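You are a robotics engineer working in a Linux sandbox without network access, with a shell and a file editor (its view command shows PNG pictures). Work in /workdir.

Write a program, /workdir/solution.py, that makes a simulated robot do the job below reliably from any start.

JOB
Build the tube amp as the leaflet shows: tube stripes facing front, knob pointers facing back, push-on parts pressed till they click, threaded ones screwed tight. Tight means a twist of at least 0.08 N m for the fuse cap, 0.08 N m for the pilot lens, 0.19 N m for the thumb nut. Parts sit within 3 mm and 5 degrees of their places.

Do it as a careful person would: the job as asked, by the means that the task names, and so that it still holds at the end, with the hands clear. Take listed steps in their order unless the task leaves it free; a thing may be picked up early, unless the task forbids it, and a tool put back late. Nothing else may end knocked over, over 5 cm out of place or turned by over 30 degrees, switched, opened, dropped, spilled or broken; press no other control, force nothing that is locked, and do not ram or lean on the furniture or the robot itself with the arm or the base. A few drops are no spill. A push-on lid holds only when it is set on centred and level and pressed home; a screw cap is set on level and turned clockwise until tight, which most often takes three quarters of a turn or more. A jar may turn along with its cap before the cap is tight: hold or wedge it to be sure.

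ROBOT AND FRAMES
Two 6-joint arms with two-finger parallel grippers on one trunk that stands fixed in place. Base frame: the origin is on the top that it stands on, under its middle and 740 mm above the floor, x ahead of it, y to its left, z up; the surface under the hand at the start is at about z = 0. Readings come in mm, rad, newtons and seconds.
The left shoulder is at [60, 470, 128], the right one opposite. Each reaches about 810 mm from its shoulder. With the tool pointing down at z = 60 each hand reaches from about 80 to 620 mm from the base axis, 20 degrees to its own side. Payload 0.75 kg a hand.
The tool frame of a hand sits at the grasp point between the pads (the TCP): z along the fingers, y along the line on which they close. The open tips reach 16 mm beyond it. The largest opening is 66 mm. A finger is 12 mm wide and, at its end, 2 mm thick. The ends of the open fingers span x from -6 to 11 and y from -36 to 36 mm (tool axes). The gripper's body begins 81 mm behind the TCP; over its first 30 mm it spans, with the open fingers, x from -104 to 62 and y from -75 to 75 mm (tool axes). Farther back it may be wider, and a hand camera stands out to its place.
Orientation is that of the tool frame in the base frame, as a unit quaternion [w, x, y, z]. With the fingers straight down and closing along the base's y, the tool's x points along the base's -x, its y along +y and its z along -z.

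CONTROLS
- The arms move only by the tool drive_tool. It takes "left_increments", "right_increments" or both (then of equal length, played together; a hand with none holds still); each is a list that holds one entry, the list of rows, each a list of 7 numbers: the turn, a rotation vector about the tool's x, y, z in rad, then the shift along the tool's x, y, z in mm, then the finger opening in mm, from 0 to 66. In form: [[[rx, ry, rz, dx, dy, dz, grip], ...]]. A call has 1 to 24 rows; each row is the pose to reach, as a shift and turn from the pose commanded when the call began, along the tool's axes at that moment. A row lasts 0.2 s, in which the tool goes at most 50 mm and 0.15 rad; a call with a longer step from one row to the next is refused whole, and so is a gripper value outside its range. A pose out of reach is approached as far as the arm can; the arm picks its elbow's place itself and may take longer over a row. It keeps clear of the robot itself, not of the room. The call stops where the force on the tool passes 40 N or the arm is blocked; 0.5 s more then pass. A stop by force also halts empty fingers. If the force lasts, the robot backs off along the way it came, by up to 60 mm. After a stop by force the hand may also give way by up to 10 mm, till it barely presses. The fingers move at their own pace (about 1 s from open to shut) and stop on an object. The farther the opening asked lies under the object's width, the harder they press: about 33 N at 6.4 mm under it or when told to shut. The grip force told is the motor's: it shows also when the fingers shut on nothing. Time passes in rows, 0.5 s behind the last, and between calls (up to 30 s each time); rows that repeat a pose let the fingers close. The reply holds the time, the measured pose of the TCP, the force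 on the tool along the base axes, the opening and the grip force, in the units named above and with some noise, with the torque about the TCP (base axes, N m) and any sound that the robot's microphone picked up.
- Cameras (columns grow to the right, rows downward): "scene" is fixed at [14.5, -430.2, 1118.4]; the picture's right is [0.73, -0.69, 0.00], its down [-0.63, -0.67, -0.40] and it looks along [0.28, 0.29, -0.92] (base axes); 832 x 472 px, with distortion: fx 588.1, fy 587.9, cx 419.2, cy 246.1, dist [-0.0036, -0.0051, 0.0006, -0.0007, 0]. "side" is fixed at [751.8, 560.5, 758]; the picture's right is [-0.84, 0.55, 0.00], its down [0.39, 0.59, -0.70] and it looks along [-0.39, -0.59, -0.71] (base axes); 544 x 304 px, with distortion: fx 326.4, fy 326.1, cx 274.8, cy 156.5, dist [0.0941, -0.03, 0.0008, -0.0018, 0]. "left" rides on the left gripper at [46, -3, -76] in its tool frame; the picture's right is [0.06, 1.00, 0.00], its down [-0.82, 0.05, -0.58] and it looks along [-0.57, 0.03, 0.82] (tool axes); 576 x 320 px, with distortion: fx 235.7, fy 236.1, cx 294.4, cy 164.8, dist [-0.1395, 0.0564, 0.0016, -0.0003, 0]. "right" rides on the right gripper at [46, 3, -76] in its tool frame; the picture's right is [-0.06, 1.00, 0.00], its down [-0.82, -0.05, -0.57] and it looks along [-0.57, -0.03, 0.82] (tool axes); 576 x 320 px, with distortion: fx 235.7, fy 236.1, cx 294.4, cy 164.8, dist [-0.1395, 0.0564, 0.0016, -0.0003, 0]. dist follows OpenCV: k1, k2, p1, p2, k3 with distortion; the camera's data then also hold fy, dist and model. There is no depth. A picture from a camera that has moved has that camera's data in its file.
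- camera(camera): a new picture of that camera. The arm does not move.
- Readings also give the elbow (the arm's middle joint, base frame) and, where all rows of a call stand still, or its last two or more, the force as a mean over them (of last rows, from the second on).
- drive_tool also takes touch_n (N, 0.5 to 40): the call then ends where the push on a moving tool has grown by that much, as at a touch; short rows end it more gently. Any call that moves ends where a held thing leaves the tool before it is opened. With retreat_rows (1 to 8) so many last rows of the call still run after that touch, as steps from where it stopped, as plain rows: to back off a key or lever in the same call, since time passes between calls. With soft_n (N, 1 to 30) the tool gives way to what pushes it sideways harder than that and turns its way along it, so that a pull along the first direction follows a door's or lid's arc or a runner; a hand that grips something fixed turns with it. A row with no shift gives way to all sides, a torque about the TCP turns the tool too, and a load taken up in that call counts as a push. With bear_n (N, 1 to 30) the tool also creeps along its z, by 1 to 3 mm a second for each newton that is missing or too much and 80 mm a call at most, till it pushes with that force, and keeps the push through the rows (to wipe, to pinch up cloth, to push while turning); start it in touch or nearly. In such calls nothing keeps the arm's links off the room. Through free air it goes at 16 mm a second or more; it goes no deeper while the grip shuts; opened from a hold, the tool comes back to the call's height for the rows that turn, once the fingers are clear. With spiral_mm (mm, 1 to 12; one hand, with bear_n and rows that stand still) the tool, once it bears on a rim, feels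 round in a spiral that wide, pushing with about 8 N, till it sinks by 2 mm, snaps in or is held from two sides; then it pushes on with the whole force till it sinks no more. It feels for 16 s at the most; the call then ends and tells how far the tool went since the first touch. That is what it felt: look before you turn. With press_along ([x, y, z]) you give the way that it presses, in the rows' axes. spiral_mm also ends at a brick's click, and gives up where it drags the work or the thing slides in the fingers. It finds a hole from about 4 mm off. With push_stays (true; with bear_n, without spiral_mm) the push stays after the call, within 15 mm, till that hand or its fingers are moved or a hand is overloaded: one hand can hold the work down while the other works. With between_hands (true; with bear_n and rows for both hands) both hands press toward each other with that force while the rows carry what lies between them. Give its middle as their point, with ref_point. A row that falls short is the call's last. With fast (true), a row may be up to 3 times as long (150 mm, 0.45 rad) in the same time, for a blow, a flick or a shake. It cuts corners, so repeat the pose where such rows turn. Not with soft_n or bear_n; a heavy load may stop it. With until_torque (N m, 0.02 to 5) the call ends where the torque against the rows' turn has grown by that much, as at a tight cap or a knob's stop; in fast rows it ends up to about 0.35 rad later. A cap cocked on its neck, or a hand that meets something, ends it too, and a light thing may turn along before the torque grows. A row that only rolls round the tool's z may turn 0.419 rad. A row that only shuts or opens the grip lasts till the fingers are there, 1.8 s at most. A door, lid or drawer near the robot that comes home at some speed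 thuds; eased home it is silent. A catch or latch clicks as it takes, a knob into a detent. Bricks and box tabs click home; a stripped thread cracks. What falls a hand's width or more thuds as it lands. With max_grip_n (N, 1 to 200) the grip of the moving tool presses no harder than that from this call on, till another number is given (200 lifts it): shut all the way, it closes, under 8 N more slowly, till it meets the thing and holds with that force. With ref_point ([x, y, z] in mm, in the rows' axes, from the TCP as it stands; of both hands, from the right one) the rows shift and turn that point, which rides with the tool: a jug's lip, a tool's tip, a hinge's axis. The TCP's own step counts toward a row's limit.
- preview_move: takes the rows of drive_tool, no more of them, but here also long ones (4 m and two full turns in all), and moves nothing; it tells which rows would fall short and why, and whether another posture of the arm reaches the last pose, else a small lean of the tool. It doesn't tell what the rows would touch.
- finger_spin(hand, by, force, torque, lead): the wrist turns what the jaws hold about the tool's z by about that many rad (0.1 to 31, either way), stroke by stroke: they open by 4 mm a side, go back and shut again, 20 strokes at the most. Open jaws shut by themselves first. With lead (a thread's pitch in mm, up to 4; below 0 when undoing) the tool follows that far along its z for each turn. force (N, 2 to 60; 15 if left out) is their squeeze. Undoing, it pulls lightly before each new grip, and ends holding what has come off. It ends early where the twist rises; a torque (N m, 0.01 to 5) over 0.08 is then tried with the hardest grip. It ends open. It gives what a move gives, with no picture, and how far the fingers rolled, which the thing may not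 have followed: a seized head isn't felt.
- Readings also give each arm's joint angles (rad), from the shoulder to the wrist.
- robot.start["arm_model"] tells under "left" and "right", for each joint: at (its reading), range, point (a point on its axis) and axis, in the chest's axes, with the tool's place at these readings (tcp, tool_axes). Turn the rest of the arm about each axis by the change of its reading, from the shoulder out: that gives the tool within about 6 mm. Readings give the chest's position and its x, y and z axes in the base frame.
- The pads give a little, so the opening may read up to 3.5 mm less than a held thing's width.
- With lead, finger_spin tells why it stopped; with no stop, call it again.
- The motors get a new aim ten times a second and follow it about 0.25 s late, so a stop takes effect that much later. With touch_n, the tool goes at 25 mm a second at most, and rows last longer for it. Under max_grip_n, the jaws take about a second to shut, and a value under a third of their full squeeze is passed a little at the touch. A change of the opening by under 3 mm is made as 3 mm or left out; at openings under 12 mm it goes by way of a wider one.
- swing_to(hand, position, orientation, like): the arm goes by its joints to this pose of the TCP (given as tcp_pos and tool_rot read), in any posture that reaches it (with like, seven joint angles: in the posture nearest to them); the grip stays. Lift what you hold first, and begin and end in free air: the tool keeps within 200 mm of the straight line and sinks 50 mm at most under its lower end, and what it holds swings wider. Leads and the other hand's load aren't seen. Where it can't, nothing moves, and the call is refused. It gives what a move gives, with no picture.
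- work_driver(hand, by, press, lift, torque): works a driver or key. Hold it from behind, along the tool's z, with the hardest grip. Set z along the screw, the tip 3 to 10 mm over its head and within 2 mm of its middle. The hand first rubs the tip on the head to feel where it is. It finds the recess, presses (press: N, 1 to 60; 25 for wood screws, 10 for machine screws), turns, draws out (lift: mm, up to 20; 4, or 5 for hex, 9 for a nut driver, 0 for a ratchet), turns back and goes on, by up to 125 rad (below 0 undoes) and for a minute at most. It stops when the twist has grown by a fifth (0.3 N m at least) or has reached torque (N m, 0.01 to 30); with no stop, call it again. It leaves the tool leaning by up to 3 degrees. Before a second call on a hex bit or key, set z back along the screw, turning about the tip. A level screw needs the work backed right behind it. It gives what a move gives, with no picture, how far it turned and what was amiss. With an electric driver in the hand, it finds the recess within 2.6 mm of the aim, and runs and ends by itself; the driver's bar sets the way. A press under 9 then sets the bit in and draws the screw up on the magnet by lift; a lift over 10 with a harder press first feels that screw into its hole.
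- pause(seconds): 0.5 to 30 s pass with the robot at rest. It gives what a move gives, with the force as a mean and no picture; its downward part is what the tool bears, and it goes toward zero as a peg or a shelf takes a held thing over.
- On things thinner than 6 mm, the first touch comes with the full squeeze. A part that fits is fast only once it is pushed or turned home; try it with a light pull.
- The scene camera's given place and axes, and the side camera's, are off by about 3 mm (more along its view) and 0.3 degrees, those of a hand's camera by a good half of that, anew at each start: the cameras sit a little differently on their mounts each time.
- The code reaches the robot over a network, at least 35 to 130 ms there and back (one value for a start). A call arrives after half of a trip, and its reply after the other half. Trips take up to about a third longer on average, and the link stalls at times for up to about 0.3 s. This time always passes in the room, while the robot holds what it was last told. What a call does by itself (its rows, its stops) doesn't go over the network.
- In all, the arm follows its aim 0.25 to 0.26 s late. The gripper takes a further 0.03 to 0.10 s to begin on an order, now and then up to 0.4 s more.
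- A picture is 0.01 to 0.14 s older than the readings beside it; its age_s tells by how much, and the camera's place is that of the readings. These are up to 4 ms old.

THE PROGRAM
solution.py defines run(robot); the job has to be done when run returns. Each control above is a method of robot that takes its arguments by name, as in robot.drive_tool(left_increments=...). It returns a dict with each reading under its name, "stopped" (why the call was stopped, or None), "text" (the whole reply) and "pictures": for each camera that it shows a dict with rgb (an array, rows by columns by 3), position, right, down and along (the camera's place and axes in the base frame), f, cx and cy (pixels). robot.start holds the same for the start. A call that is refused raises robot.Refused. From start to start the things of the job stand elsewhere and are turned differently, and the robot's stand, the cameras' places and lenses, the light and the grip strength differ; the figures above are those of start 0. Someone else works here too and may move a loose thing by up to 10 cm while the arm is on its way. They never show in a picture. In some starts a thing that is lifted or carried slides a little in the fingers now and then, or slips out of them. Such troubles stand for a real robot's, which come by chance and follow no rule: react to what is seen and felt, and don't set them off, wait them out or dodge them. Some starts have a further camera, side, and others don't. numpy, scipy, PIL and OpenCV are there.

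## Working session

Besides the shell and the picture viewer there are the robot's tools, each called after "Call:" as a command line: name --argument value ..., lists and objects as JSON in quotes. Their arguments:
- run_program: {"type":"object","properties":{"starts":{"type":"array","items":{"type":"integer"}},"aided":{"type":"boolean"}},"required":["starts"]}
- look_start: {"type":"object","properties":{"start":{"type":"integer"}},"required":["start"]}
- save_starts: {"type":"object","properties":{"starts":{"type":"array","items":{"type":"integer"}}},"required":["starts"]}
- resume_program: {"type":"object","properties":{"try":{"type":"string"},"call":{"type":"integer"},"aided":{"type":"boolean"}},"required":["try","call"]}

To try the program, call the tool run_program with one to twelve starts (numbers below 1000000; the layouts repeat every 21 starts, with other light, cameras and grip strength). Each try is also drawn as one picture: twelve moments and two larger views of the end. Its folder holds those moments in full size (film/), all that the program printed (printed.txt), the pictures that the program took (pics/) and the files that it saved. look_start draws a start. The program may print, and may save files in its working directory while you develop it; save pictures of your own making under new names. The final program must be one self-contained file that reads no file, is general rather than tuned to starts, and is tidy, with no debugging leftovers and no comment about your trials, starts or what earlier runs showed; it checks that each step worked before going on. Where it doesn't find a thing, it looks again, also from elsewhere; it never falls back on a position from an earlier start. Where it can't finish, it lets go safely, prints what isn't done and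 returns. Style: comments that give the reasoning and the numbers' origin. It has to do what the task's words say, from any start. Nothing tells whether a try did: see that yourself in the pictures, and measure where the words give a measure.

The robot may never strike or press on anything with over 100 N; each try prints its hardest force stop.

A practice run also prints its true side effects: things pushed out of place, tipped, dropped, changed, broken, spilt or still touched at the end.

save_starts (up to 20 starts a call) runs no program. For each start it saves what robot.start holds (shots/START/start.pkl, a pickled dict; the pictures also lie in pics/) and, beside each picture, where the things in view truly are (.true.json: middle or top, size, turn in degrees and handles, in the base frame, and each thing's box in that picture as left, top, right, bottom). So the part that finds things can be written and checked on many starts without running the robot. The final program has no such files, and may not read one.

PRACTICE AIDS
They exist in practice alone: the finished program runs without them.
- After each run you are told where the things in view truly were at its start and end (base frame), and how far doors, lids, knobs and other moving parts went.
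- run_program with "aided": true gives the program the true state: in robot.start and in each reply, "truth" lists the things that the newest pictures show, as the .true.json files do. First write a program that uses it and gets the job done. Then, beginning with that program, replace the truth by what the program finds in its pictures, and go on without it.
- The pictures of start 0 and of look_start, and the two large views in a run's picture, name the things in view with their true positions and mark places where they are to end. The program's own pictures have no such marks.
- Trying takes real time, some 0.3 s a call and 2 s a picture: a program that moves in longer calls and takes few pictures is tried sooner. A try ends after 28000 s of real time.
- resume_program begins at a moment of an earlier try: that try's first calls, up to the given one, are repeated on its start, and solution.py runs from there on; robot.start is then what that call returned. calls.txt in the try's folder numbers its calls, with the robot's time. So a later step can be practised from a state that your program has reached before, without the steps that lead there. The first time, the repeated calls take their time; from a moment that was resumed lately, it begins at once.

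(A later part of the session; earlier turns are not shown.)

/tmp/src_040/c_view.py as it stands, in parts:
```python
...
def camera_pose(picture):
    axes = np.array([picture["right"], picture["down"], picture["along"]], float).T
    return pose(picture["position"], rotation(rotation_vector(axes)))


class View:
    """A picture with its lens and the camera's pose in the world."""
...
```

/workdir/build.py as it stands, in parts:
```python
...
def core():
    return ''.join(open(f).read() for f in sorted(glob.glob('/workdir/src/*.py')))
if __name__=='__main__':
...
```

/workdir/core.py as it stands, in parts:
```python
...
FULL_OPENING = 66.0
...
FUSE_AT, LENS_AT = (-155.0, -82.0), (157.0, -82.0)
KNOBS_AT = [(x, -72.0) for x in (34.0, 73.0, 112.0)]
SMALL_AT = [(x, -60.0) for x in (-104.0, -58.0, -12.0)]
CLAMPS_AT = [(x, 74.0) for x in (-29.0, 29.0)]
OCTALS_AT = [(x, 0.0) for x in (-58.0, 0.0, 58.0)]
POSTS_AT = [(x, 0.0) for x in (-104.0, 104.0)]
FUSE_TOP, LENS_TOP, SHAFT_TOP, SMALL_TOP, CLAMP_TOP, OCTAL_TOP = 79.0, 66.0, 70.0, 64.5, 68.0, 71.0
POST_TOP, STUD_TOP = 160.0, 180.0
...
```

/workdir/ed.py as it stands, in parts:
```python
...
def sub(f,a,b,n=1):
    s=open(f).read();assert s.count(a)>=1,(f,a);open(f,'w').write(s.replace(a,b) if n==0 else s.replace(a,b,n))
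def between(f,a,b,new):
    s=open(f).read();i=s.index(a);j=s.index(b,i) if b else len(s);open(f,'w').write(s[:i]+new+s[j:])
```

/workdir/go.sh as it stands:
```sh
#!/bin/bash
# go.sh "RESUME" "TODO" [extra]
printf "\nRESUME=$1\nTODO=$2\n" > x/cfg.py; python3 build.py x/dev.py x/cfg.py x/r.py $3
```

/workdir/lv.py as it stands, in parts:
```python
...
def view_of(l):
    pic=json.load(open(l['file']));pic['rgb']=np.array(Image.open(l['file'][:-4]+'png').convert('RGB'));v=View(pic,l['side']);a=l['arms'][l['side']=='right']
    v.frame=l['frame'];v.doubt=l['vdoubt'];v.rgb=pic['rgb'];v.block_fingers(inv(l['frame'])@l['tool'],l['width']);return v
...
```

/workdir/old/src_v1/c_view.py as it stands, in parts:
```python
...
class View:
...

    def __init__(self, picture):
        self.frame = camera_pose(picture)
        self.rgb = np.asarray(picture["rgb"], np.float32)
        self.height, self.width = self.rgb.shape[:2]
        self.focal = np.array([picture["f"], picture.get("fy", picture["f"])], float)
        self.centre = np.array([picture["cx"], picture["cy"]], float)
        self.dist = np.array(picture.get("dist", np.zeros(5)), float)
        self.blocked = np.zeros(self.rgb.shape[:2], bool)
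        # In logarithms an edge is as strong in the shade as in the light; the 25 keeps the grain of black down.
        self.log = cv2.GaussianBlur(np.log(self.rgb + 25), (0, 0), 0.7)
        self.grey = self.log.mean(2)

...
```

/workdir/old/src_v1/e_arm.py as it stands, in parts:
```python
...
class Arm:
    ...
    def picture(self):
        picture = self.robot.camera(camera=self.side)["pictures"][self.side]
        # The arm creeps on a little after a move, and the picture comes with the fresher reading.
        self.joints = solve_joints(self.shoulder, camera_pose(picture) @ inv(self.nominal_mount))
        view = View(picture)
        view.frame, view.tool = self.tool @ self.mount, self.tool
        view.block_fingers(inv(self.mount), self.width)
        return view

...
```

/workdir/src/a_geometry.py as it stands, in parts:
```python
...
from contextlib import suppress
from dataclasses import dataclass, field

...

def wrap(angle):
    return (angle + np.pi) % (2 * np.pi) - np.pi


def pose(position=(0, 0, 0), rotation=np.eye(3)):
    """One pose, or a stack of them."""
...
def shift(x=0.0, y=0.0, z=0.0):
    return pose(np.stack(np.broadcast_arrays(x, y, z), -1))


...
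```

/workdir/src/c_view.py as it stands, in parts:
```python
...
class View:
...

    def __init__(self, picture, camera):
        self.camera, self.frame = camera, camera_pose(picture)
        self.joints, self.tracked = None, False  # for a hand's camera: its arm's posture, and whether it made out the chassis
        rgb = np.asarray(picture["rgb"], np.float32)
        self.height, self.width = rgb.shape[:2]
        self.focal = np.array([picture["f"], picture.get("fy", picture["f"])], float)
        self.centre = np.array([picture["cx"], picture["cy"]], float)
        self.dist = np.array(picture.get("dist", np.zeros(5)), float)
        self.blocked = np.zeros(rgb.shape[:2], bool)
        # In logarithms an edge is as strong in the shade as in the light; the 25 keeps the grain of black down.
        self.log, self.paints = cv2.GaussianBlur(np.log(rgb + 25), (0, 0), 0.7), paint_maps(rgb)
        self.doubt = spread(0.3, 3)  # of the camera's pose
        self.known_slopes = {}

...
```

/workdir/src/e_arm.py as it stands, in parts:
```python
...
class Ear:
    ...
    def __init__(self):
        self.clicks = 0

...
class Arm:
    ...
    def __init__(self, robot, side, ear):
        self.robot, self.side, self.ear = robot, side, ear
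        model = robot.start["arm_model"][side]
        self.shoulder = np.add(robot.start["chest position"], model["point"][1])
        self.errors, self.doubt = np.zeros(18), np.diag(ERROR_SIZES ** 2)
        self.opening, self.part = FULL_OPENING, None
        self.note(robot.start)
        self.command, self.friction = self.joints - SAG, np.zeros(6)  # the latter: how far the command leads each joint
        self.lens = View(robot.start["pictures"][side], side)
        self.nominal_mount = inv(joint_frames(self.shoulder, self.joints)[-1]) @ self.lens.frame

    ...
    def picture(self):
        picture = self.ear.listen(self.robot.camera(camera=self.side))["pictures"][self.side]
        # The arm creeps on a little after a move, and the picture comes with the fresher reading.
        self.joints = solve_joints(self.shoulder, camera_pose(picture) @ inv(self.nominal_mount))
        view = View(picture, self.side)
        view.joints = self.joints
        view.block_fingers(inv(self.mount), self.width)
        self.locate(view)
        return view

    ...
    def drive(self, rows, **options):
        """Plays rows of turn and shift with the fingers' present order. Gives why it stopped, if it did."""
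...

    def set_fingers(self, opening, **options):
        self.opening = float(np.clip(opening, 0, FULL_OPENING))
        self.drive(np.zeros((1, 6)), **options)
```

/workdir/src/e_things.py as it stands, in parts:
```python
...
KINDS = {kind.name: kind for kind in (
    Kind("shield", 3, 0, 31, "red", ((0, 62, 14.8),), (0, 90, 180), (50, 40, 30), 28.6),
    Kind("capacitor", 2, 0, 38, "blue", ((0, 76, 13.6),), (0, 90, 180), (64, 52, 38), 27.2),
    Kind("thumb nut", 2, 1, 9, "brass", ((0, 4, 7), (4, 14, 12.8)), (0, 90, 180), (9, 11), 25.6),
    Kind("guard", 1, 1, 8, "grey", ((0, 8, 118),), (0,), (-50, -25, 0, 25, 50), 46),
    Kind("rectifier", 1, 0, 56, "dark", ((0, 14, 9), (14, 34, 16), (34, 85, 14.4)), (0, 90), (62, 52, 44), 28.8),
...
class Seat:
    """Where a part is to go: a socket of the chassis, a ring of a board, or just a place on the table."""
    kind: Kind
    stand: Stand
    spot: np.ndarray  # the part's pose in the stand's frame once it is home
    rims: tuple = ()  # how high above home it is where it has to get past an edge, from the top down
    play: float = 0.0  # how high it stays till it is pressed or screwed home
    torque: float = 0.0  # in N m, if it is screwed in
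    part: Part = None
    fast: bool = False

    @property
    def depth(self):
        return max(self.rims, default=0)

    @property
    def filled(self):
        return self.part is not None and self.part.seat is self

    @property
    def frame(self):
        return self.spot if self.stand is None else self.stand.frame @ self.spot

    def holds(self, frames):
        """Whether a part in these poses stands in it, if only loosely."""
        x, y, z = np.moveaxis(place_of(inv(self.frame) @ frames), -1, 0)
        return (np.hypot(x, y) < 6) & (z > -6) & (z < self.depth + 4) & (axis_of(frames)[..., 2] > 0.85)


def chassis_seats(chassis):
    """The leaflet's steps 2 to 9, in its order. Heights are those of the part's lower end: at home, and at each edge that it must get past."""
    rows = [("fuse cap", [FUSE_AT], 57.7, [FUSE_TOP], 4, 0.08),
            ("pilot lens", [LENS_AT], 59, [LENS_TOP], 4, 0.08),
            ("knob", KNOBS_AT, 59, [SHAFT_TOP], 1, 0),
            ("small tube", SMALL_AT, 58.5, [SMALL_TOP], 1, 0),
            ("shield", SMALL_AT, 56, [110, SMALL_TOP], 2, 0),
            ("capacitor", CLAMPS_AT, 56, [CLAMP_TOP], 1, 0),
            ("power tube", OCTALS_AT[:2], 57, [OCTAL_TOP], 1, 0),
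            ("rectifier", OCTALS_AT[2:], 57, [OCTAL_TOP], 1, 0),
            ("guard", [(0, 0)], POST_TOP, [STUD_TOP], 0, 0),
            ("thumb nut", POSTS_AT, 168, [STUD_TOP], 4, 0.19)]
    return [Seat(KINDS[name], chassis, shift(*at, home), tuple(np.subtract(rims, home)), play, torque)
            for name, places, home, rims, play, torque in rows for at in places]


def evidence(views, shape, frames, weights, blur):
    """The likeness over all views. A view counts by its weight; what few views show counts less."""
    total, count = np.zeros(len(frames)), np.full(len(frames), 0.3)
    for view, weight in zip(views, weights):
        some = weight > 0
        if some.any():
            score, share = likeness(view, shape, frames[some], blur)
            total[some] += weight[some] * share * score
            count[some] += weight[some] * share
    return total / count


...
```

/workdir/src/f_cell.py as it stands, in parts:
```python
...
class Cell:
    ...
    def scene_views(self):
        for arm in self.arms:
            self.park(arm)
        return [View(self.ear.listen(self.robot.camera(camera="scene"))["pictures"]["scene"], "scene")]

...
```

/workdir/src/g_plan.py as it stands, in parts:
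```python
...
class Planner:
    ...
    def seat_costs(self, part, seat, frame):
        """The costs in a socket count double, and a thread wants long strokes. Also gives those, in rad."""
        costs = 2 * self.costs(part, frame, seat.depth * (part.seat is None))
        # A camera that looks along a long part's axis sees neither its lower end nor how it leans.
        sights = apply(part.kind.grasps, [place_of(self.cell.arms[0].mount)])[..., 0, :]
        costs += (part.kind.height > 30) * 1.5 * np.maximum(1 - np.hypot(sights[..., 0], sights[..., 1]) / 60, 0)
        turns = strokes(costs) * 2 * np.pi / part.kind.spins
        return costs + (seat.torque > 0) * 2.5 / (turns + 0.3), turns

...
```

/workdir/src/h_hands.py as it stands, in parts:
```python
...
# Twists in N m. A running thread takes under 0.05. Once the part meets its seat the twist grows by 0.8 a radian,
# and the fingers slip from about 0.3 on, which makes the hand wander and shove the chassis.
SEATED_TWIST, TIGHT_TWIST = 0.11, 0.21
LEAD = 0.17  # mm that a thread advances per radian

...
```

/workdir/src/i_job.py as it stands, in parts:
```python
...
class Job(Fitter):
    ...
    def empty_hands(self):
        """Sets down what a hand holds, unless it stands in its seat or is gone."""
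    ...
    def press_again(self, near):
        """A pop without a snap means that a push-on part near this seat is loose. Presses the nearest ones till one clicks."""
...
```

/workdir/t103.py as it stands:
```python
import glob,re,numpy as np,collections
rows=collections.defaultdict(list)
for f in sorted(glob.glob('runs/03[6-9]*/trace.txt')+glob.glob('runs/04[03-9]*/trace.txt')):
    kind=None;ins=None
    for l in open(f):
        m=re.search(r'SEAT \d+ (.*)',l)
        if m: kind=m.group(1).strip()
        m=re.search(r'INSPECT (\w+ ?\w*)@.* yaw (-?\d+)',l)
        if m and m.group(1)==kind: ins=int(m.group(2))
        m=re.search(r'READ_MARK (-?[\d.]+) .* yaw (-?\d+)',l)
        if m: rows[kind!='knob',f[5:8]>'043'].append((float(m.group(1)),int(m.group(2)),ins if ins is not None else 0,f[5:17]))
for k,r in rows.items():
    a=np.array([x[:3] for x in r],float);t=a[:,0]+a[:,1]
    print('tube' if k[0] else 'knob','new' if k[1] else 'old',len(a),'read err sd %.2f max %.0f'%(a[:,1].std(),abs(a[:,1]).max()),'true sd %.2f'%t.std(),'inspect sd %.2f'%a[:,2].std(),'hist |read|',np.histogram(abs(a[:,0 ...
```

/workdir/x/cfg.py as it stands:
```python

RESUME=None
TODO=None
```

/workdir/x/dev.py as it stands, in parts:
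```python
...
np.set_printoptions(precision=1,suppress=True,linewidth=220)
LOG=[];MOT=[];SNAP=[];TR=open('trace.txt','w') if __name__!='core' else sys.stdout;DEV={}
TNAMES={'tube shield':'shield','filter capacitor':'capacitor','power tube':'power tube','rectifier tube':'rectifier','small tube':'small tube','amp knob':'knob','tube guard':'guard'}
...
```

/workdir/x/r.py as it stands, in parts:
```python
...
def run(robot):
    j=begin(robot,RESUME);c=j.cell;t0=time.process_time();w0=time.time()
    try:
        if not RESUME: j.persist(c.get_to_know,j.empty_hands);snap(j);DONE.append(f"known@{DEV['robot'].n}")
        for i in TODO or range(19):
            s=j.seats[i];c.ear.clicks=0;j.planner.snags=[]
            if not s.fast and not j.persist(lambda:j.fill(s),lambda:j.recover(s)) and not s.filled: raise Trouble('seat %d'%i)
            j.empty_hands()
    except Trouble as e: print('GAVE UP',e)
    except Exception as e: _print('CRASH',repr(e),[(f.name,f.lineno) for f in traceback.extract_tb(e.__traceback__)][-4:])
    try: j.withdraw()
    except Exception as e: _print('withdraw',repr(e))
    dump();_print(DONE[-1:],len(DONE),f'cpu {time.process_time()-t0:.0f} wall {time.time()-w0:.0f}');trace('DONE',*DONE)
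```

```bash
cd /workdir && cp -r src /tmp/src_043b && cat > /tmp/e.py <<'E'
import sys,re,glob
sys.path.insert(0,'/workdir')
from ed import *
sub('src/a_geometry.py','from dataclasses import dataclass, field','from dataclasses import dataclass')
sub('src/a_geometry.py','''def wrap(angle):
    return (angle + np.pi) % (2 * np.pi) - np.pi


''','')
sub('x/dev.py','LOG=[];MOT=[]','def wrap(a): return (a+np.pi)%(2*np.pi)-np.pi\nLOG=[];MOT=[]')
sub('src/c_view.py','''    def __init__(self, picture, camera):
        self.camera, self.frame = camera, camera_pose(picture)
''','''    def __init__(self, picture):
        self.frame = camera_pose(picture)
''')
sub('src/e_arm.py','View(robot.start["pictures"][side], side)','View(robot.start["pictures"][side])')
sub('src/e_arm.py','View(picture, self.side)','View(picture)')
sub('src/f_cell.py','["pictures"]["scene"], "scene")]','["pictures"]["scene"])]')
sub('lv.py',"View(pic,l['side'])","View(pic)")
sub('src/e_arm.py','''    def set_fingers(self, opening, **options):
        self.opening = float(np.clip(opening, 0, FULL_OPENING))
        self.drive(np.zeros((1, 6)), **options)''','''    def set_fingers(self, opening):
        self.opening = float(np.clip(opening, 0, FULL_OPENING))
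        self.drive(np.zeros((1, 6)))''')
sub('src/e_things.py','    torque: float = 0.0  # in N m, if it is screwed in\n','    threaded: bool = False\n')
between('src/e_things.py','    rows = [("fuse cap", [FUSE_AT]','def evidence','''    rows = [("fuse cap", [FUSE_AT], 57.7, [FUSE_TOP], 4, True),
            ("pilot lens", [LENS_AT], 59, [LENS_TOP], 4, True),
            ("knob", KNOBS_AT, 59, [SHAFT_TOP], 1, False),
            ("small tube", SMALL_AT, 58.5, [SMALL_TOP], 1, False),
            ("shield", SMALL_AT, 56, [110, SMALL_TOP], 2, False),
            ("capacitor", CLAMPS_AT, 56, [CLAMP_TOP], 1, False),
            ("power tube", OCTALS_AT[:2], 57, [OCTAL_TOP], 1, False),
            ("rectifier", OCTALS_AT[2:], 57, [OCTAL_TOP], 1, False),
            ("guard", [(0, 0)], POST_TOP, [STUD_TOP], 0, False),
            ("thumb nut", POSTS_AT, 168, [STUD_TOP], 4, True)]
    return [Seat(KINDS[name], chassis, shift(*at, home), tuple(np.subtract(rims, home)), play, threaded)
            for name, places, home, rims, play, threaded in rows for at in places]


''')
sub('src/g_plan.py','(seat.torque > 0) * 2.5','seat.threaded * 2.5')
s=open('src/i_job.py').read().replace('seat.torque','seat.threaded');open('src/i_job.py','w').write(s)
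sub('src/h_hands.py','''# and the fingers slip from about 0.3 on, which makes the hand wander and shove the chassis.
''','''# and the fingers slip from about 0.3 on, which makes the hand wander and shove the chassis.
# The tight twist is a little over the most that the job asks for, the thumb nuts' 0.19.
''')
sub('x/r.py','            j.empty_hands()\n','            j.empty_hands();j.press_again(s)\n')
sub('build.py',"return ''.join(open(f).read() for f in sorted(glob.glob('/workdir/src/*.py')))","return '\\n\\n\\n'.join(open(f).read().strip('\\n') for f in sorted(glob.glob('/workdir/src/*.py')))+'\\n'")
E
python3 /tmp/e.py; cat ed.py; sed -n '/^def chassis_seats/,/^def view_weights/p' src/e_things.py; grep -n "wrap(\|View(" fake.py lv.py t90.py t102.py t103.py x/*.py | cut -c1-120; python3 build.py
```

```text
import os;os.chdir('/workdir')
def sub(f,a,b,n=1):
    s=open(f).read();assert s.count(a)>=1,(f,a);open(f,'w').write(s.replace(a,b) if n==0 else s.replace(a,b,n))
def between(f,a,b,new):
    s=open(f).read();i=s.index(a);j=s.index(b,i) if b else len(s);open(f,'w').write(s[:i]+new+s[j:])
def chassis_seats(chassis):
    """The leaflet's steps 2 to 9, in its order. Heights are those of the part's lower end: at home, and at each edge that it must get past."""
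    rows = [("fuse cap", [FUSE_AT], 57.7, [FUSE_TOP], 4, True),
            ("pilot lens", [LENS_AT], 59, [LENS_TOP], 4, True),
            ("knob", KNOBS_AT, 59, [SHAFT_TOP], 1, False),
            ("small tube", SMALL_AT, 58.5, [SMALL_TOP], 1, False),
            ("shield", SMALL_AT, 56, [110, SMALL_TOP], 2, False),
            ("capacitor", CLAMPS_AT, 56, [CLAMP_TOP], 1, False),
            ("power tube", OCTALS_AT[:2], 57, [OCTAL_TOP], 1, False),
            ("rectifier", OCTALS_AT[2:], 57, [OCTAL_TOP], 1, False),
            ("guard", [(0, 0)], POST_TOP, [STUD_TOP], 0, False),
            ("thumb nut", POSTS_AT, 168, [STUD_TOP], 4, True)]
    return [Seat(KINDS[name], chassis, shift(*at, home), tuple(np.subtract(rims, home)), play, threaded)
            for name, places, home, rims, play, threaded in rows for at in places]


def evidence(views, shape, frames, weights, blur):
    """The likeness over all views. A view counts by its weight; what few views show counts less."""
    total, count = np.zeros(len(frames)), np.full(len(frames), 0.3)
    for view, weight in zip(views, weights):
        some = weight > 0
        if some.any():
            score, share = likeness(view, shape, frames[some], blur)
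            total[some] += weight[some] * share * score
            count[some] += weight[some] * share
    return total / count


def view_weights(views, points, solids):
lv.py:12:    pic=json.load(open(l['file']));pic['rgb']=np.array(Image.open(l['file'][:-4]+'png').convert('RGB'));v=View(
x/base.py:86:        e=arm.tool@part.hold;print('  inhand err',np.array(part.t['centre'])-place_of(e),'yaw',round(np.deg
x/base.py:89:        return f"{part.name} at {apply(inv(s.chassis),[part.t['centre']])[0]} yaw {np.degrees(wrap(rad(part
x/dev.py:6:def wrap(a): return (a+np.pi)%(2*np.pi)-np.pi
x/dev.py:103:    t=ts[0];return f"TRUE-est {t['centre']-mid} tilt {t['tilt']}/{np.degrees(angle_between(axis_of(f),Z)):.
x/e3.py:18:    v=View(LOG[-1]['pic'])
x/s1.py:5:        v=View(robot.camera(camera='scene')['pictures']['scene'],'scene')
2311 lines
```

```bash
cd /workdir && python3 fake.py 119 2>&1 | tail -5; ./go.sh None None
```

```text
119
   76s calls 763 rows 5759 pics 176
2458 lines
```

Call:
run_program --starts '[217,230,210,211,213,216,219,221]' --aided true

```text
start 217: the program ran to its end; ended at 3126 s after 1488 calls; force stops 0; side effects: none; picture: runs/044_start217/film.png
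truly, at the start (base frame, mm): amp chassis middle [341.0, -55.0, 90.0], turned 179.0 degrees; tube guard middle [340.0, -455.0, 24.0], turned 0.0 degrees; small tube middle [230.0, 309.0, 38.0], turned -90.0 degrees; tube shield middle [424.0, 266.0, 23.0], turned -159.0 degrees; small tube middle [229.0, 247.0, 38.0], turned -90.0 degrees; tube shield middle [376.0, 227.0, 23.0], turned 26.0 degrees; small tube middle [229.0, 185.0, 38.0], turned -90.0 degrees; tube shield middle [368.0, 163.0, 23.0], turned 45.0 degrees; power tube middle [293.0, 246.0, 56.0], turned -65.0 degrees; power tube middle [293.0, 184.0, 56.0], turned -125.0 degrees; rectifier tube middle [294.0, 308.0, 52.0], turned -75.0 degrees; filter capacitor middle [437.0, 170.0, 22.0], turned 64.0 degrees; filter capacitor middle [421.0, 214.0, 46.0], turned -90.0 degrees; amp knob middle [258.0, -329.0, 17.0], turned -21.0 degrees; amp knob middle [305.0, -327.0, 17.0], turned -60.0 degrees; amp knob middle [365.0, -327.0, 17.0], turned -20.0 degrees
truly, at the end (base frame, mm): amp chassis middle [340.0, -55.0, 90.0], turned 179.0 degrees; tube guard middle [341.0, -56.0, 164.0], turned -1.0 degrees; small tube middle [446.0, 3.0, 86.0], turned -20.0 degrees; tube shield middle [446.0, 3.0, 87.0], turned 39.0 degrees; small tube middle [400.0, 4.0, 86.0], turned 180.0 degrees; tube shield middle [354.0, 5.0, 87.0], turned 169.0 degrees; small tube middle [354.0, 5.0, 86.0], turned -45.0 degrees; tube shield middle [400.0, 4.0, 87.0], turned 163.0 degrees; power tube middle [398.0, -56.0, 103.0], turned 177.0 degrees; power tube middle [340.0, -55.0, 103.0], turned 179.0 degrees; rectifier tube middle [282.0, -54.0, 99.0], turned 179.0 degrees; filter capacitor middle [368.0, -130.0, 94.0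], turned -131.0 degrees; filter capacitor middle [310.0, -129.0, 94.0], turned -13.0 degrees; amp knob middle [230.0, 19.0, 68.0], turned 180.0 degrees; amp knob middle [269.0, 18.0, 68.0], turned 179.0 degrees; amp knob middle [308.0, 17.0, 68.0], turned 178.0 degrees
[724] Trouble: the shield has levered another part out.
[1358] Trouble: the right arm was stopped: a pose is out of reach.
['18@1486'] 20 cpu 286 wall 3612

start 230: the program ran to its end; ended at 3633 s after 1647 calls; force stops 0; side effects: none; picture: runs/044_start230/film.png
truly, at the start (base frame, mm): amp chassis middle [286.0, -33.0, 90.0], turned 14.0 degrees; tube guard middle [340.0, -405.0, 24.0], turned 0.0 degrees; small tube middle [229.0, 360.0, 38.0], turned -90.0 degrees; tube shield middle [378.0, 515.0, 15.0], turned 75.0 degrees; small tube middle [229.0, 298.0, 38.0], turned -90.0 degrees; tube shield middle [352.0, 237.0, 23.0], turned -113.0 degrees; small tube middle [229.0, 236.0, 38.0], turned -90.0 degrees; tube shield middle [419.0, 313.0, 23.0], turned -174.0 degrees; power tube middle [293.0, 298.0, 56.0], turned -65.0 degrees; power tube middle [293.0, 236.0, 56.0], turned -125.0 degrees; rectifier tube middle [293.0, 360.0, 52.0], turned -75.0 degrees; filter capacitor middle [366.0, 142.0, 14.0], turned 41.0 degrees; filter capacitor middle [423.0, 393.0, 22.0], turned -56.0 degrees; amp knob middle [245.0, -277.0, 17.0], turned -140.0 degrees; amp knob middle [305.0, -277.0, 17.0], turned -60.0 degrees; amp knob middle [365.0, -277.0, 17.0], turned -20.0 degrees
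truly, at the end (base frame, mm): amp chassis middle [286.0, -33.0, 90.0], turned 14.0 degrees; tube guard middle [286.0, -33.0, 164.0], turned -166.0 degrees; small tube middle [289.0, -94.0, 86.0], turned -179.0 degrees; tube shield middle [289.0, -94.0, 87.0], turned -12.0 degrees; small tube middle [244.0, -106.0, 86.0], turned 154.0 degrees; tube shield middle [199.0, -117.0, 87.0], turned 85.0 degrees; small tube middle [199.0, -117.0, 86.0], turned 124.0 degrees; tube shield middle [244.0, -106.0, 87.0], turned 90.0 degrees; power tube middle [229.0, -47.0, 103.0], turned 14.0 degrees; power tube middle [286.0, -33.0, 103.0], turned 13.0 degrees; rectifier tube middle [342.0, -19.0, 99.0], turned 13.0 degrees; filter capacitor middle [295.0, 46.0, 94.0], turned 66.0 degrees; filter capacitor middle [239.0, 31.0, 94.0], turned -92.0 degrees; amp knob middle [412.0, -76.0, 68.0], turned 15.0 degrees; amp knob middle [336.0, -95.0, 68.0], turned 14.0 degrees; amp knob middle [374.0, -85.0, 68.0], turned 16.0 degrees
[670] Trouble: the shield has levered another part out.
[736] Trouble: a shield is not where it seemed to be.
[904] Trouble: the shield does not go into its place.
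[957] Trouble: the shield has levered another part out.
[1037] Trouble: the left arm was stopped on its way: stopped in row 6 (left hand): the held thing left the tool; the commanded pose is now the measured one.
['18@1645'] 20 cpu 300 wall 4288

start 210: the program ran to its end; ended at 4741 s after 2063 calls; force stops 6, the hardest at 40 N; side effects: none; picture: runs/044_start210/film.png
truly, at the start (base frame, mm): amp chassis middle [307.0, -47.0, 90.0], turned 5.0 degrees; tube guard middle [351.0, -458.0, 24.0], turned -1.0 degrees; small tube middle [244.0, 307.0, 38.0], turned -90.0 degrees; tube shield middle [435.0, 213.0, 23.0], turned -47.0 degrees; small tube middle [244.0, 245.0, 38.0], turned -90.0 degrees; tube shield middle [427.0, 325.0, 23.0], turned 166.0 degrees; small tube middle [244.0, 183.0, 38.0], turned -90.0 degrees; tube shield middle [372.0, 183.0, 39.0], turned -90.0 degrees; power tube middle [308.0, 245.0, 56.0], turned -65.0 degrees; power tube middle [308.0, 183.0, 56.0], turned -125.0 degrees; rectifier tube middle [308.0, 307.0, 52.0], turned -75.0 degrees; filter capacitor middle [398.0, 279.0, 22.0], turned 79.0 degrees; filter capacitor middle [432.0, 157.0, 22.0], turned 144.0 degrees; amp knob middle [257.0, -329.0, 17.0], turned -141.0 degrees; amp knob middle [317.0, -330.0, 17.0], turned -61.0 degrees; amp knob middle [377.0, -330.0, 17.0], turned -21.0 degrees
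truly, at the end (base frame, mm): amp chassis middle [307.0, -47.0, 90.0], turned 5.0 degrees; tube guard middle [351.0, -458.0, 24.0], turned -1.0 degrees; small tube middle [255.0, -112.0, 86.0], turned 161.0 degrees; tube shield middle [301.0, -108.0, 87.0], turned 93.0 degrees; small tube middle [209.0, -117.0, 86.0], turned -170.0 degrees; tube shield middle [255.0, -112.0, 87.0], turned 101.0 degrees; small tube middle [301.0, -108.0, 86.0], turned -175.0 degrees; tube shield middle [209.0, -116.0, 87.0], turned 45.0 degrees; power tube middle [319.0, 277.0, 32.0], turned 41.0 degrees; power tube middle [295.0, 217.0, 36.0], turned 117.0 degrees; rectifier tube middle [254.0, -45.0, 103.0], turned 15.0 degrees; filter capacitor middle [272.0, 24.0, 94.0], turned 42.0 degrees; filter capacitor middle [330.0, 29.0, 94.0], turned 80.0 degrees; amp knob middle [425.0, -109.0, 68.0], turned 6.0 degrees; amp knob middle [387.0, -112.0, 68.0], turned 9.0 degrees; amp knob middle [348.0, -116.0, 68.0], turned 9.0 degrees
[161] Trouble: a fuse cap is not where it seemed to be.
[270] Trouble: a pilot lens is not where it seemed to be.
[1005] Trouble: the power tube has not gone home.
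[1121] Trouble: the power tube has not gone home.
[1138] Trouble: a power tube is not where it seemed to be.
[1250] Trouble: the left arm was stopped: stopped in row 4 (left hand): the force on the tool passed its limit at 40 N (the readings are from after the stop)
[1365] Trouble: a rectifier is not where it seemed to be.
[1466] Trouble: the left arm was stopped: stopped in row 5 (left hand): the force on the tool passed its limit at 40 N (the readings are from after the stop)
[1501] Trouble: the left arm was stopped on its way: stopped in row 10 (left hand): the force on the tool passed its limit at 40 N (the readings are from aft
[1540] Trouble: the left arm was stopped: stopped in row 11 (left hand): the force on the tool passed its limit at 40 N (the readings are from after the stop
[1570] Trouble: a power tube is not where it seemed to be.
[1734] Trouble: the left arm was stopped: stopped in row 5 (left hand): the force on the tool passed its limit at 40 N (the readings are from after the stop)
[1893] Trouble: the left arm was stopped: stopped in row 15 (left hand): the force on the tool passed its limit at 40 N (the readings are from after the stop
[2061] Trouble: a power tube is not where it seemed to be.
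[2061] GAVE UP seat 13
['12@779'] 14 cpu 671 wall 4827

start 211: the program ran to its end; ended at 2745 s after 1224 calls; force stops 0; side effects: none; picture: runs/044_start211/film.png
truly, at the start (base frame, mm): amp chassis middle [283.0, -89.0, 90.0], turned -175.0 degrees; tube guard middle [340.0, -455.0, 24.0], turned 0.0 degrees; small tube middle [236.0, 312.0, 38.0], turned -94.0 degrees; tube shield middle [455.0, 329.0, 23.0], turned -160.0 degrees; small tube middle [232.0, 250.0, 38.0], turned -94.0 degrees; tube shield middle [466.0, 276.0, 22.0], turned 0.0 degrees; small tube middle [228.0, 188.0, 38.0], turned -94.0 degrees; tube shield middle [447.0, 196.0, 23.0], turned 55.0 degrees; power tube middle [296.0, 246.0, 56.0], turned -69.0 degrees; power tube middle [292.0, 184.0, 56.0], turned -129.0 degrees; rectifier tube middle [300.0, 308.0, 52.0], turned -79.0 degrees; filter capacitor middle [387.0, 148.0, 22.0], turned 15.0 degrees; filter capacitor middle [362.0, 360.0, 19.0], turned -110.0 degrees; amp knob middle [259.0, -314.0, 17.0], turned -156.0 degrees; amp knob middle [305.0, -327.0, 17.0], turned -60.0 degrees; amp knob middle [354.0, -328.0, 17.0], turned 33.0 degrees
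truly, at the end (base frame, mm): amp chassis middle [283.0, -89.0, 90.0], turned -175.0 degrees; tube guard middle [284.0, -89.0, 164.0], turned -175.0 degrees; small tube middle [289.0, -28.0, 86.0], turned 153.0 degrees; tube shield middle [381.0, -20.0, 87.0], turned 118.0 degrees; small tube middle [335.0, -24.0, 86.0], turned -133.0 degrees; tube shield middle [289.0, -28.0, 87.0], turned 142.0 degrees; small tube middle [381.0, -19.0, 86.0], turned -131.0 degrees; tube shield middle [335.0, -24.0, 87.0], turned 84.0 degrees; power tube middle [340.0, -83.0, 103.0], turned -176.0 degrees; power tube middle [283.0, -89.0, 103.0], turned -175.0 degrees; rectifier tube middle [225.0, -94.0, 99.0], turned -174.0 degrees; filter capacitor middle [318.0, -160.0, 94.0], turned 127.0 degrees; filter capacitor middle [260.0, -165.0, 94.0], turned -90.0 degrees; amp knob middle [165.0, -27.0, 68.0], turned -175.0 degrees; amp knob middle [243.0, -20.0, 68.0], turned -174.0 degrees; amp knob middle [204.0, -23.0, 68.0], turned -175.0 degrees
[453] Trouble: the knob faces the wrong way.
['18@1222'] 20 cpu 241 wall 3307

start 213: the program ran to its end; ended at 3010 s after 1395 calls; force stops 0; side effects: none; picture: runs/044_start213/film.png
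truly, at the start (base frame, mm): amp chassis middle [268.0, -109.0, 90.0], turned 165.0 degrees; tube guard middle [340.0, -455.0, 24.0], turned 0.0 degrees; small tube middle [244.0, 307.0, 38.0], turned -90.0 degrees; tube shield middle [372.0, 307.0, 39.0], turned -90.0 degrees; small tube middle [244.0, 245.0, 38.0], turned -90.0 degrees; tube shield middle [415.0, 338.0, 23.0], turned -179.0 degrees; small tube middle [244.0, 183.0, 38.0], turned -90.0 degrees; tube shield middle [372.0, 183.0, 39.0], turned -90.0 degrees; power tube middle [308.0, 245.0, 56.0], turned -65.0 degrees; power tube middle [308.0, 183.0, 56.0], turned -125.0 degrees; rectifier tube middle [308.0, 307.0, 52.0], turned -75.0 degrees; filter capacitor middle [424.0, 237.0, 22.0], turned 85.0 degrees; filter capacitor middle [456.0, 186.0, 22.0], turned -78.0 degrees; amp knob middle [264.0, -338.0, 17.0], turned 3.0 degrees; amp knob middle [305.0, -327.0, 17.0], turned -60.0 degrees; amp knob middle [352.0, -339.0, 17.0], turned 170.0 degrees
truly, at the end (base frame, mm): amp chassis middle [268.0, -110.0, 90.0], turned 165.0 degrees; tube guard middle [269.0, -110.0, 164.0], turned 165.0 degrees; small tube middle [384.0, -79.0, 86.0], turned -158.0 degrees; tube shield middle [384.0, -79.0, 87.0], turned -58.0 degrees; small tube middle [340.0, -67.0, 86.0], turned 126.0 degrees; tube shield middle [340.0, -67.0, 87.0], turned 176.0 degrees; small tube middle [295.0, -55.0, 86.0], turned -176.0 degrees; tube shield middle [295.0, -55.0, 87.0], turned -147.0 degrees; power tube middle [324.0, -125.0, 103.0], turned 164.0 degrees; power tube middle [268.0, -110.0, 103.0], turned 165.0 degrees; rectifier tube middle [212.0, -95.0, 99.0], turned 164.0 degrees; filter capacitor middle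 [221.0, -174.0, 94.0], turned 61.0 degrees; filter capacitor middle [277.0, -189.0, 94.0], turned -9.0 degrees; amp knob middle [216.0, -21.0, 68.0], turned 166.0 degrees; amp knob middle [254.0, -31.0, 68.0], turned 165.0 degrees; amp knob middle [179.0, -11.0, 68.0], turned 164.0 degrees
[480] Trouble: a thumb nut is not where it seemed to be.
[815] Trouble: the shield has levered another part out.
['18@1393'] 20 cpu 295 wall 3544

start 216: the program ran to its end; ended at 2959 s after 1321 calls; force stops 0; side effects: none; picture: runs/044_start216/film.png
truly, at the start (base frame, mm): amp chassis middle [325.0, -75.0, 90.0], turned -90.0 degrees; tube guard middle [340.0, -455.0, 24.0], turned 0.0 degrees; small tube middle [244.0, 307.0, 38.0], turned -90.0 degrees; tube shield middle [416.0, 342.0, 23.0], turned 180.0 degrees; small tube middle [244.0, 245.0, 38.0], turned -90.0 degrees; tube shield middle [390.0, 125.0, 15.0], turned -90.0 degrees; small tube middle [244.0, 183.0, 38.0], turned -90.0 degrees; tube shield middle [421.0, 212.0, 23.0], turned 82.0 degrees; power tube middle [308.0, 245.0, 56.0], turned -65.0 degrees; power tube middle [308.0, 183.0, 56.0], turned -125.0 degrees; rectifier tube middle [308.0, 307.0, 52.0], turned -75.0 degrees; filter capacitor middle [470.0, 169.0, 22.0], turned 29.0 degrees; filter capacitor middle [455.0, 270.0, 22.0], turned 17.0 degrees; amp knob middle [245.0, -327.0, 17.0], turned -140.0 degrees; amp knob middle [305.0, -327.0, 17.0], turned -60.0 degrees; amp knob middle [365.0, -327.0, 17.0], turned -20.0 degrees
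truly, at the end (base frame, mm): amp chassis middle [325.0, -75.0, 90.0], turned -90.0 degrees; tube guard middle [326.0, -74.0, 164.0], turned -90.0 degrees; small tube middle [265.0, 29.0, 86.0], turned -177.0 degrees; tube shield middle [265.0, -17.0, 87.0], turned -159.0 degrees; small tube middle [265.0, -17.0, 86.0], turned -57.0 degrees; tube shield middle [265.0, -63.0, 87.0], turned -64.0 degrees; small tube middle [266.0, -63.0, 86.0], turned -127.0 degrees; tube shield middle [265.0, 29.0, 87.0], turned -153.0 degrees; power tube middle [325.0, -75.0, 103.0], turned -90.0 degrees; power tube middle [325.0, -17.0, 103.0], turned -90.0 degrees; rectifier tube middle [325.0, -133.0, 99.0], turned -90.0 degrees; filter capacitor middle [399.0, -104.0, 94.0], turned -77.0 degrees; filter capacitor middle [399.0, -46.0, 94.0], turned 106.0 degrees; amp knob middle [253.0, -148.0, 68.0], turned -90.0 degrees; amp knob middle [253.0, -187.0, 68.0], turned -90.0 degrees; amp knob middle [253.0, -109.0, 68.0], turned -90.0 degrees
[1003] Trouble: the left arm can't go straight there.
['18@1319'] 20 cpu 285 wall 3558

start 219: the program ran to its end; ended at 3471 s after 1357 calls; force stops 0; side effects: none; picture: runs/044_start219/film.png
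truly, at the start (base frame, mm): amp chassis middle [320.0, -44.0, 90.0], turned -169.0 degrees; tube guard middle [340.0, -455.0, 24.0], turned 0.0 degrees; small tube middle [231.0, 309.0, 38.0], turned -87.0 degrees; tube shield middle [376.0, 325.0, 23.0], turned 129.0 degrees; small tube middle [234.0, 247.0, 38.0], turned -87.0 degrees; tube shield middle [359.0, 199.0, 23.0], turned 9.0 degrees; small tube middle [237.0, 185.0, 38.0], turned -87.0 degrees; tube shield middle [436.0, 165.0, 23.0], turned -96.0 degrees; power tube middle [298.0, 250.0, 56.0], turned -62.0 degrees; power tube middle [301.0, 188.0, 56.0], turned -122.0 degrees; rectifier tube middle [294.0, 312.0, 52.0], turned -72.0 degrees; filter capacitor middle [438.0, 341.0, 22.0], turned 146.0 degrees; filter capacitor middle [429.0, 272.0, 22.0], turned 82.0 degrees; amp knob middle [250.0, -318.0, 17.0], turned -69.0 degrees; amp knob middle [305.0, -327.0, 17.0], turned -60.0 degrees; amp knob middle [365.0, -327.0, 17.0], turned -20.0 degrees
truly, at the end (base frame, mm): amp chassis middle [320.0, -44.0, 90.0], turned -169.0 degrees; tube guard middle [339.0, -456.0, 24.0], turned 0.0 degrees; small tube middle [231.0, 309.0, 38.0], turned -87.0 degrees; tube shield middle [376.0, 325.0, 23.0], turned 129.0 degrees; small tube middle [234.0, 247.0, 38.0], turned -87.0 degrees; tube shield middle [359.0, 199.0, 23.0], turned 9.0 degrees; small tube middle [237.0, 185.0, 38.0], turned -87.0 degrees; tube shield middle [436.0, 165.0, 23.0], turned -96.0 degrees; power tube middle [298.0, 250.0, 56.0], turned -62.0 degrees; power tube middle [301.0, 188.0, 56.0], turned -122.0 degrees; rectifier tube middle [294.0, 312.0, 52.0], turned -72.0 degrees; filter capacitor middle [438.0,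 341.0, 22.0], turned 146.0 degrees; filter capacitor middle [429.0, 272.0, 22.0], turned 82.0 degrees; amp knob middle [63.0, -253.0, 9.0], turned -39.0 degrees; amp knob middle [307.0, -328.0, 17.0], turned -54.0 degrees; amp knob middle [363.0, -326.0, 17.0], turned -25.0 degrees
[313] Trouble: the pilot lens does not show under the hand.
[323] Trouble: a pilot lens is not where it seemed to be.
[370] Trouble: a pilot lens is not where it seemed to be.
[507] Trouble: a pilot lens is not where it seemed to be.
[625] Trouble: a pilot lens is not where it seemed to be.
[684] Trouble: a pilot lens is not where it seemed to be.
[789] Trouble: no pilot lens is to be seen.
[908] Trouble: a pilot lens is not where it seemed to be.
[1042] Trouble: no pilot lens is to be seen.
[1185] Trouble: a pilot lens is not where it seemed to be.
[1288] Trouble: no pilot lens is to be seen.
[1354] Trouble: the right arm was stopped on its way: stopped in row 1 (right hand): the held thing left the tool; the commanded pose is now the measured one
[1354] GAVE UP seat 1
['0@254'] 2 cpu 586 wall 3288

start 221: the program ran to its end; ended at 2639 s after 1253 calls; force stops 0; side effects: none; picture: runs/044_start221/film.png
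truly, at the start (base frame, mm): amp chassis middle [313.0, -23.0, 90.0], turned -179.0 degrees; tube guard middle [341.0, -462.0, 24.0], turned 2.0 degrees; small tube middle [240.0, 314.0, 38.0], turned -92.0 degrees; tube shield middle [452.0, 339.0, 23.0], turned -82.0 degrees; small tube middle [237.0, 252.0, 38.0], turned -92.0 degrees; tube shield middle [395.0, 337.0, 23.0], turned 166.0 degrees; small tube middle [235.0, 191.0, 38.0], turned -92.0 degrees; tube shield middle [382.0, 236.0, 23.0], turned 91.0 degrees; power tube middle [301.0, 250.0, 56.0], turned -67.0 degrees; power tube middle [299.0, 188.0, 56.0], turned -127.0 degrees; rectifier tube middle [304.0, 312.0, 52.0], turned -77.0 degrees; filter capacitor middle [442.0, 165.0, 22.0], turned 81.0 degrees; filter capacitor middle [441.0, 255.0, 22.0], turned 150.0 degrees; amp knob middle [241.0, -337.0, 17.0], turned -138.0 degrees; amp knob middle [301.0, -335.0, 17.0], turned -58.0 degrees; amp knob middle [361.0, -333.0, 17.0], turned -18.0 degrees
truly, at the end (base frame, mm): amp chassis middle [313.0, -23.0, 90.0], turned -179.0 degrees; tube guard middle [313.0, -24.0, 164.0], turned 1.0 degrees; small tube middle [324.0, 37.0, 86.0], turned 154.0 degrees; tube shield middle [370.0, 38.0, 87.0], turned 78.0 degrees; small tube middle [370.0, 38.0, 86.0], turned 130.0 degrees; tube shield middle [324.0, 37.0, 87.0], turned 161.0 degrees; small tube middle [417.0, 39.0, 86.0], turned -179.0 degrees; tube shield middle [416.0, 39.0, 87.0], turned 90.0 degrees; power tube middle [371.0, -22.0, 103.0], turned -179.0 degrees; power tube middle [313.0, -23.0, 103.0], turned -179.0 degrees; rectifier tube middle [255.0, -25.0, 99.0], turned -179.0 degrees; filter capacitor middle [286.0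, -98.0, 94.0], turned 76.0 degrees; filter capacitor middle [344.0, -96.0, 94.0], turned 95.0 degrees; amp knob middle [278.0, 48.0, 68.0], turned -178.0 degrees; amp knob middle [239.0, 47.0, 68.0], turned -179.0 degrees; amp knob middle [200.0, 46.0, 68.0], turned -179.0 degrees
['18@1251'] 20 cpu 231 wall 3130
```

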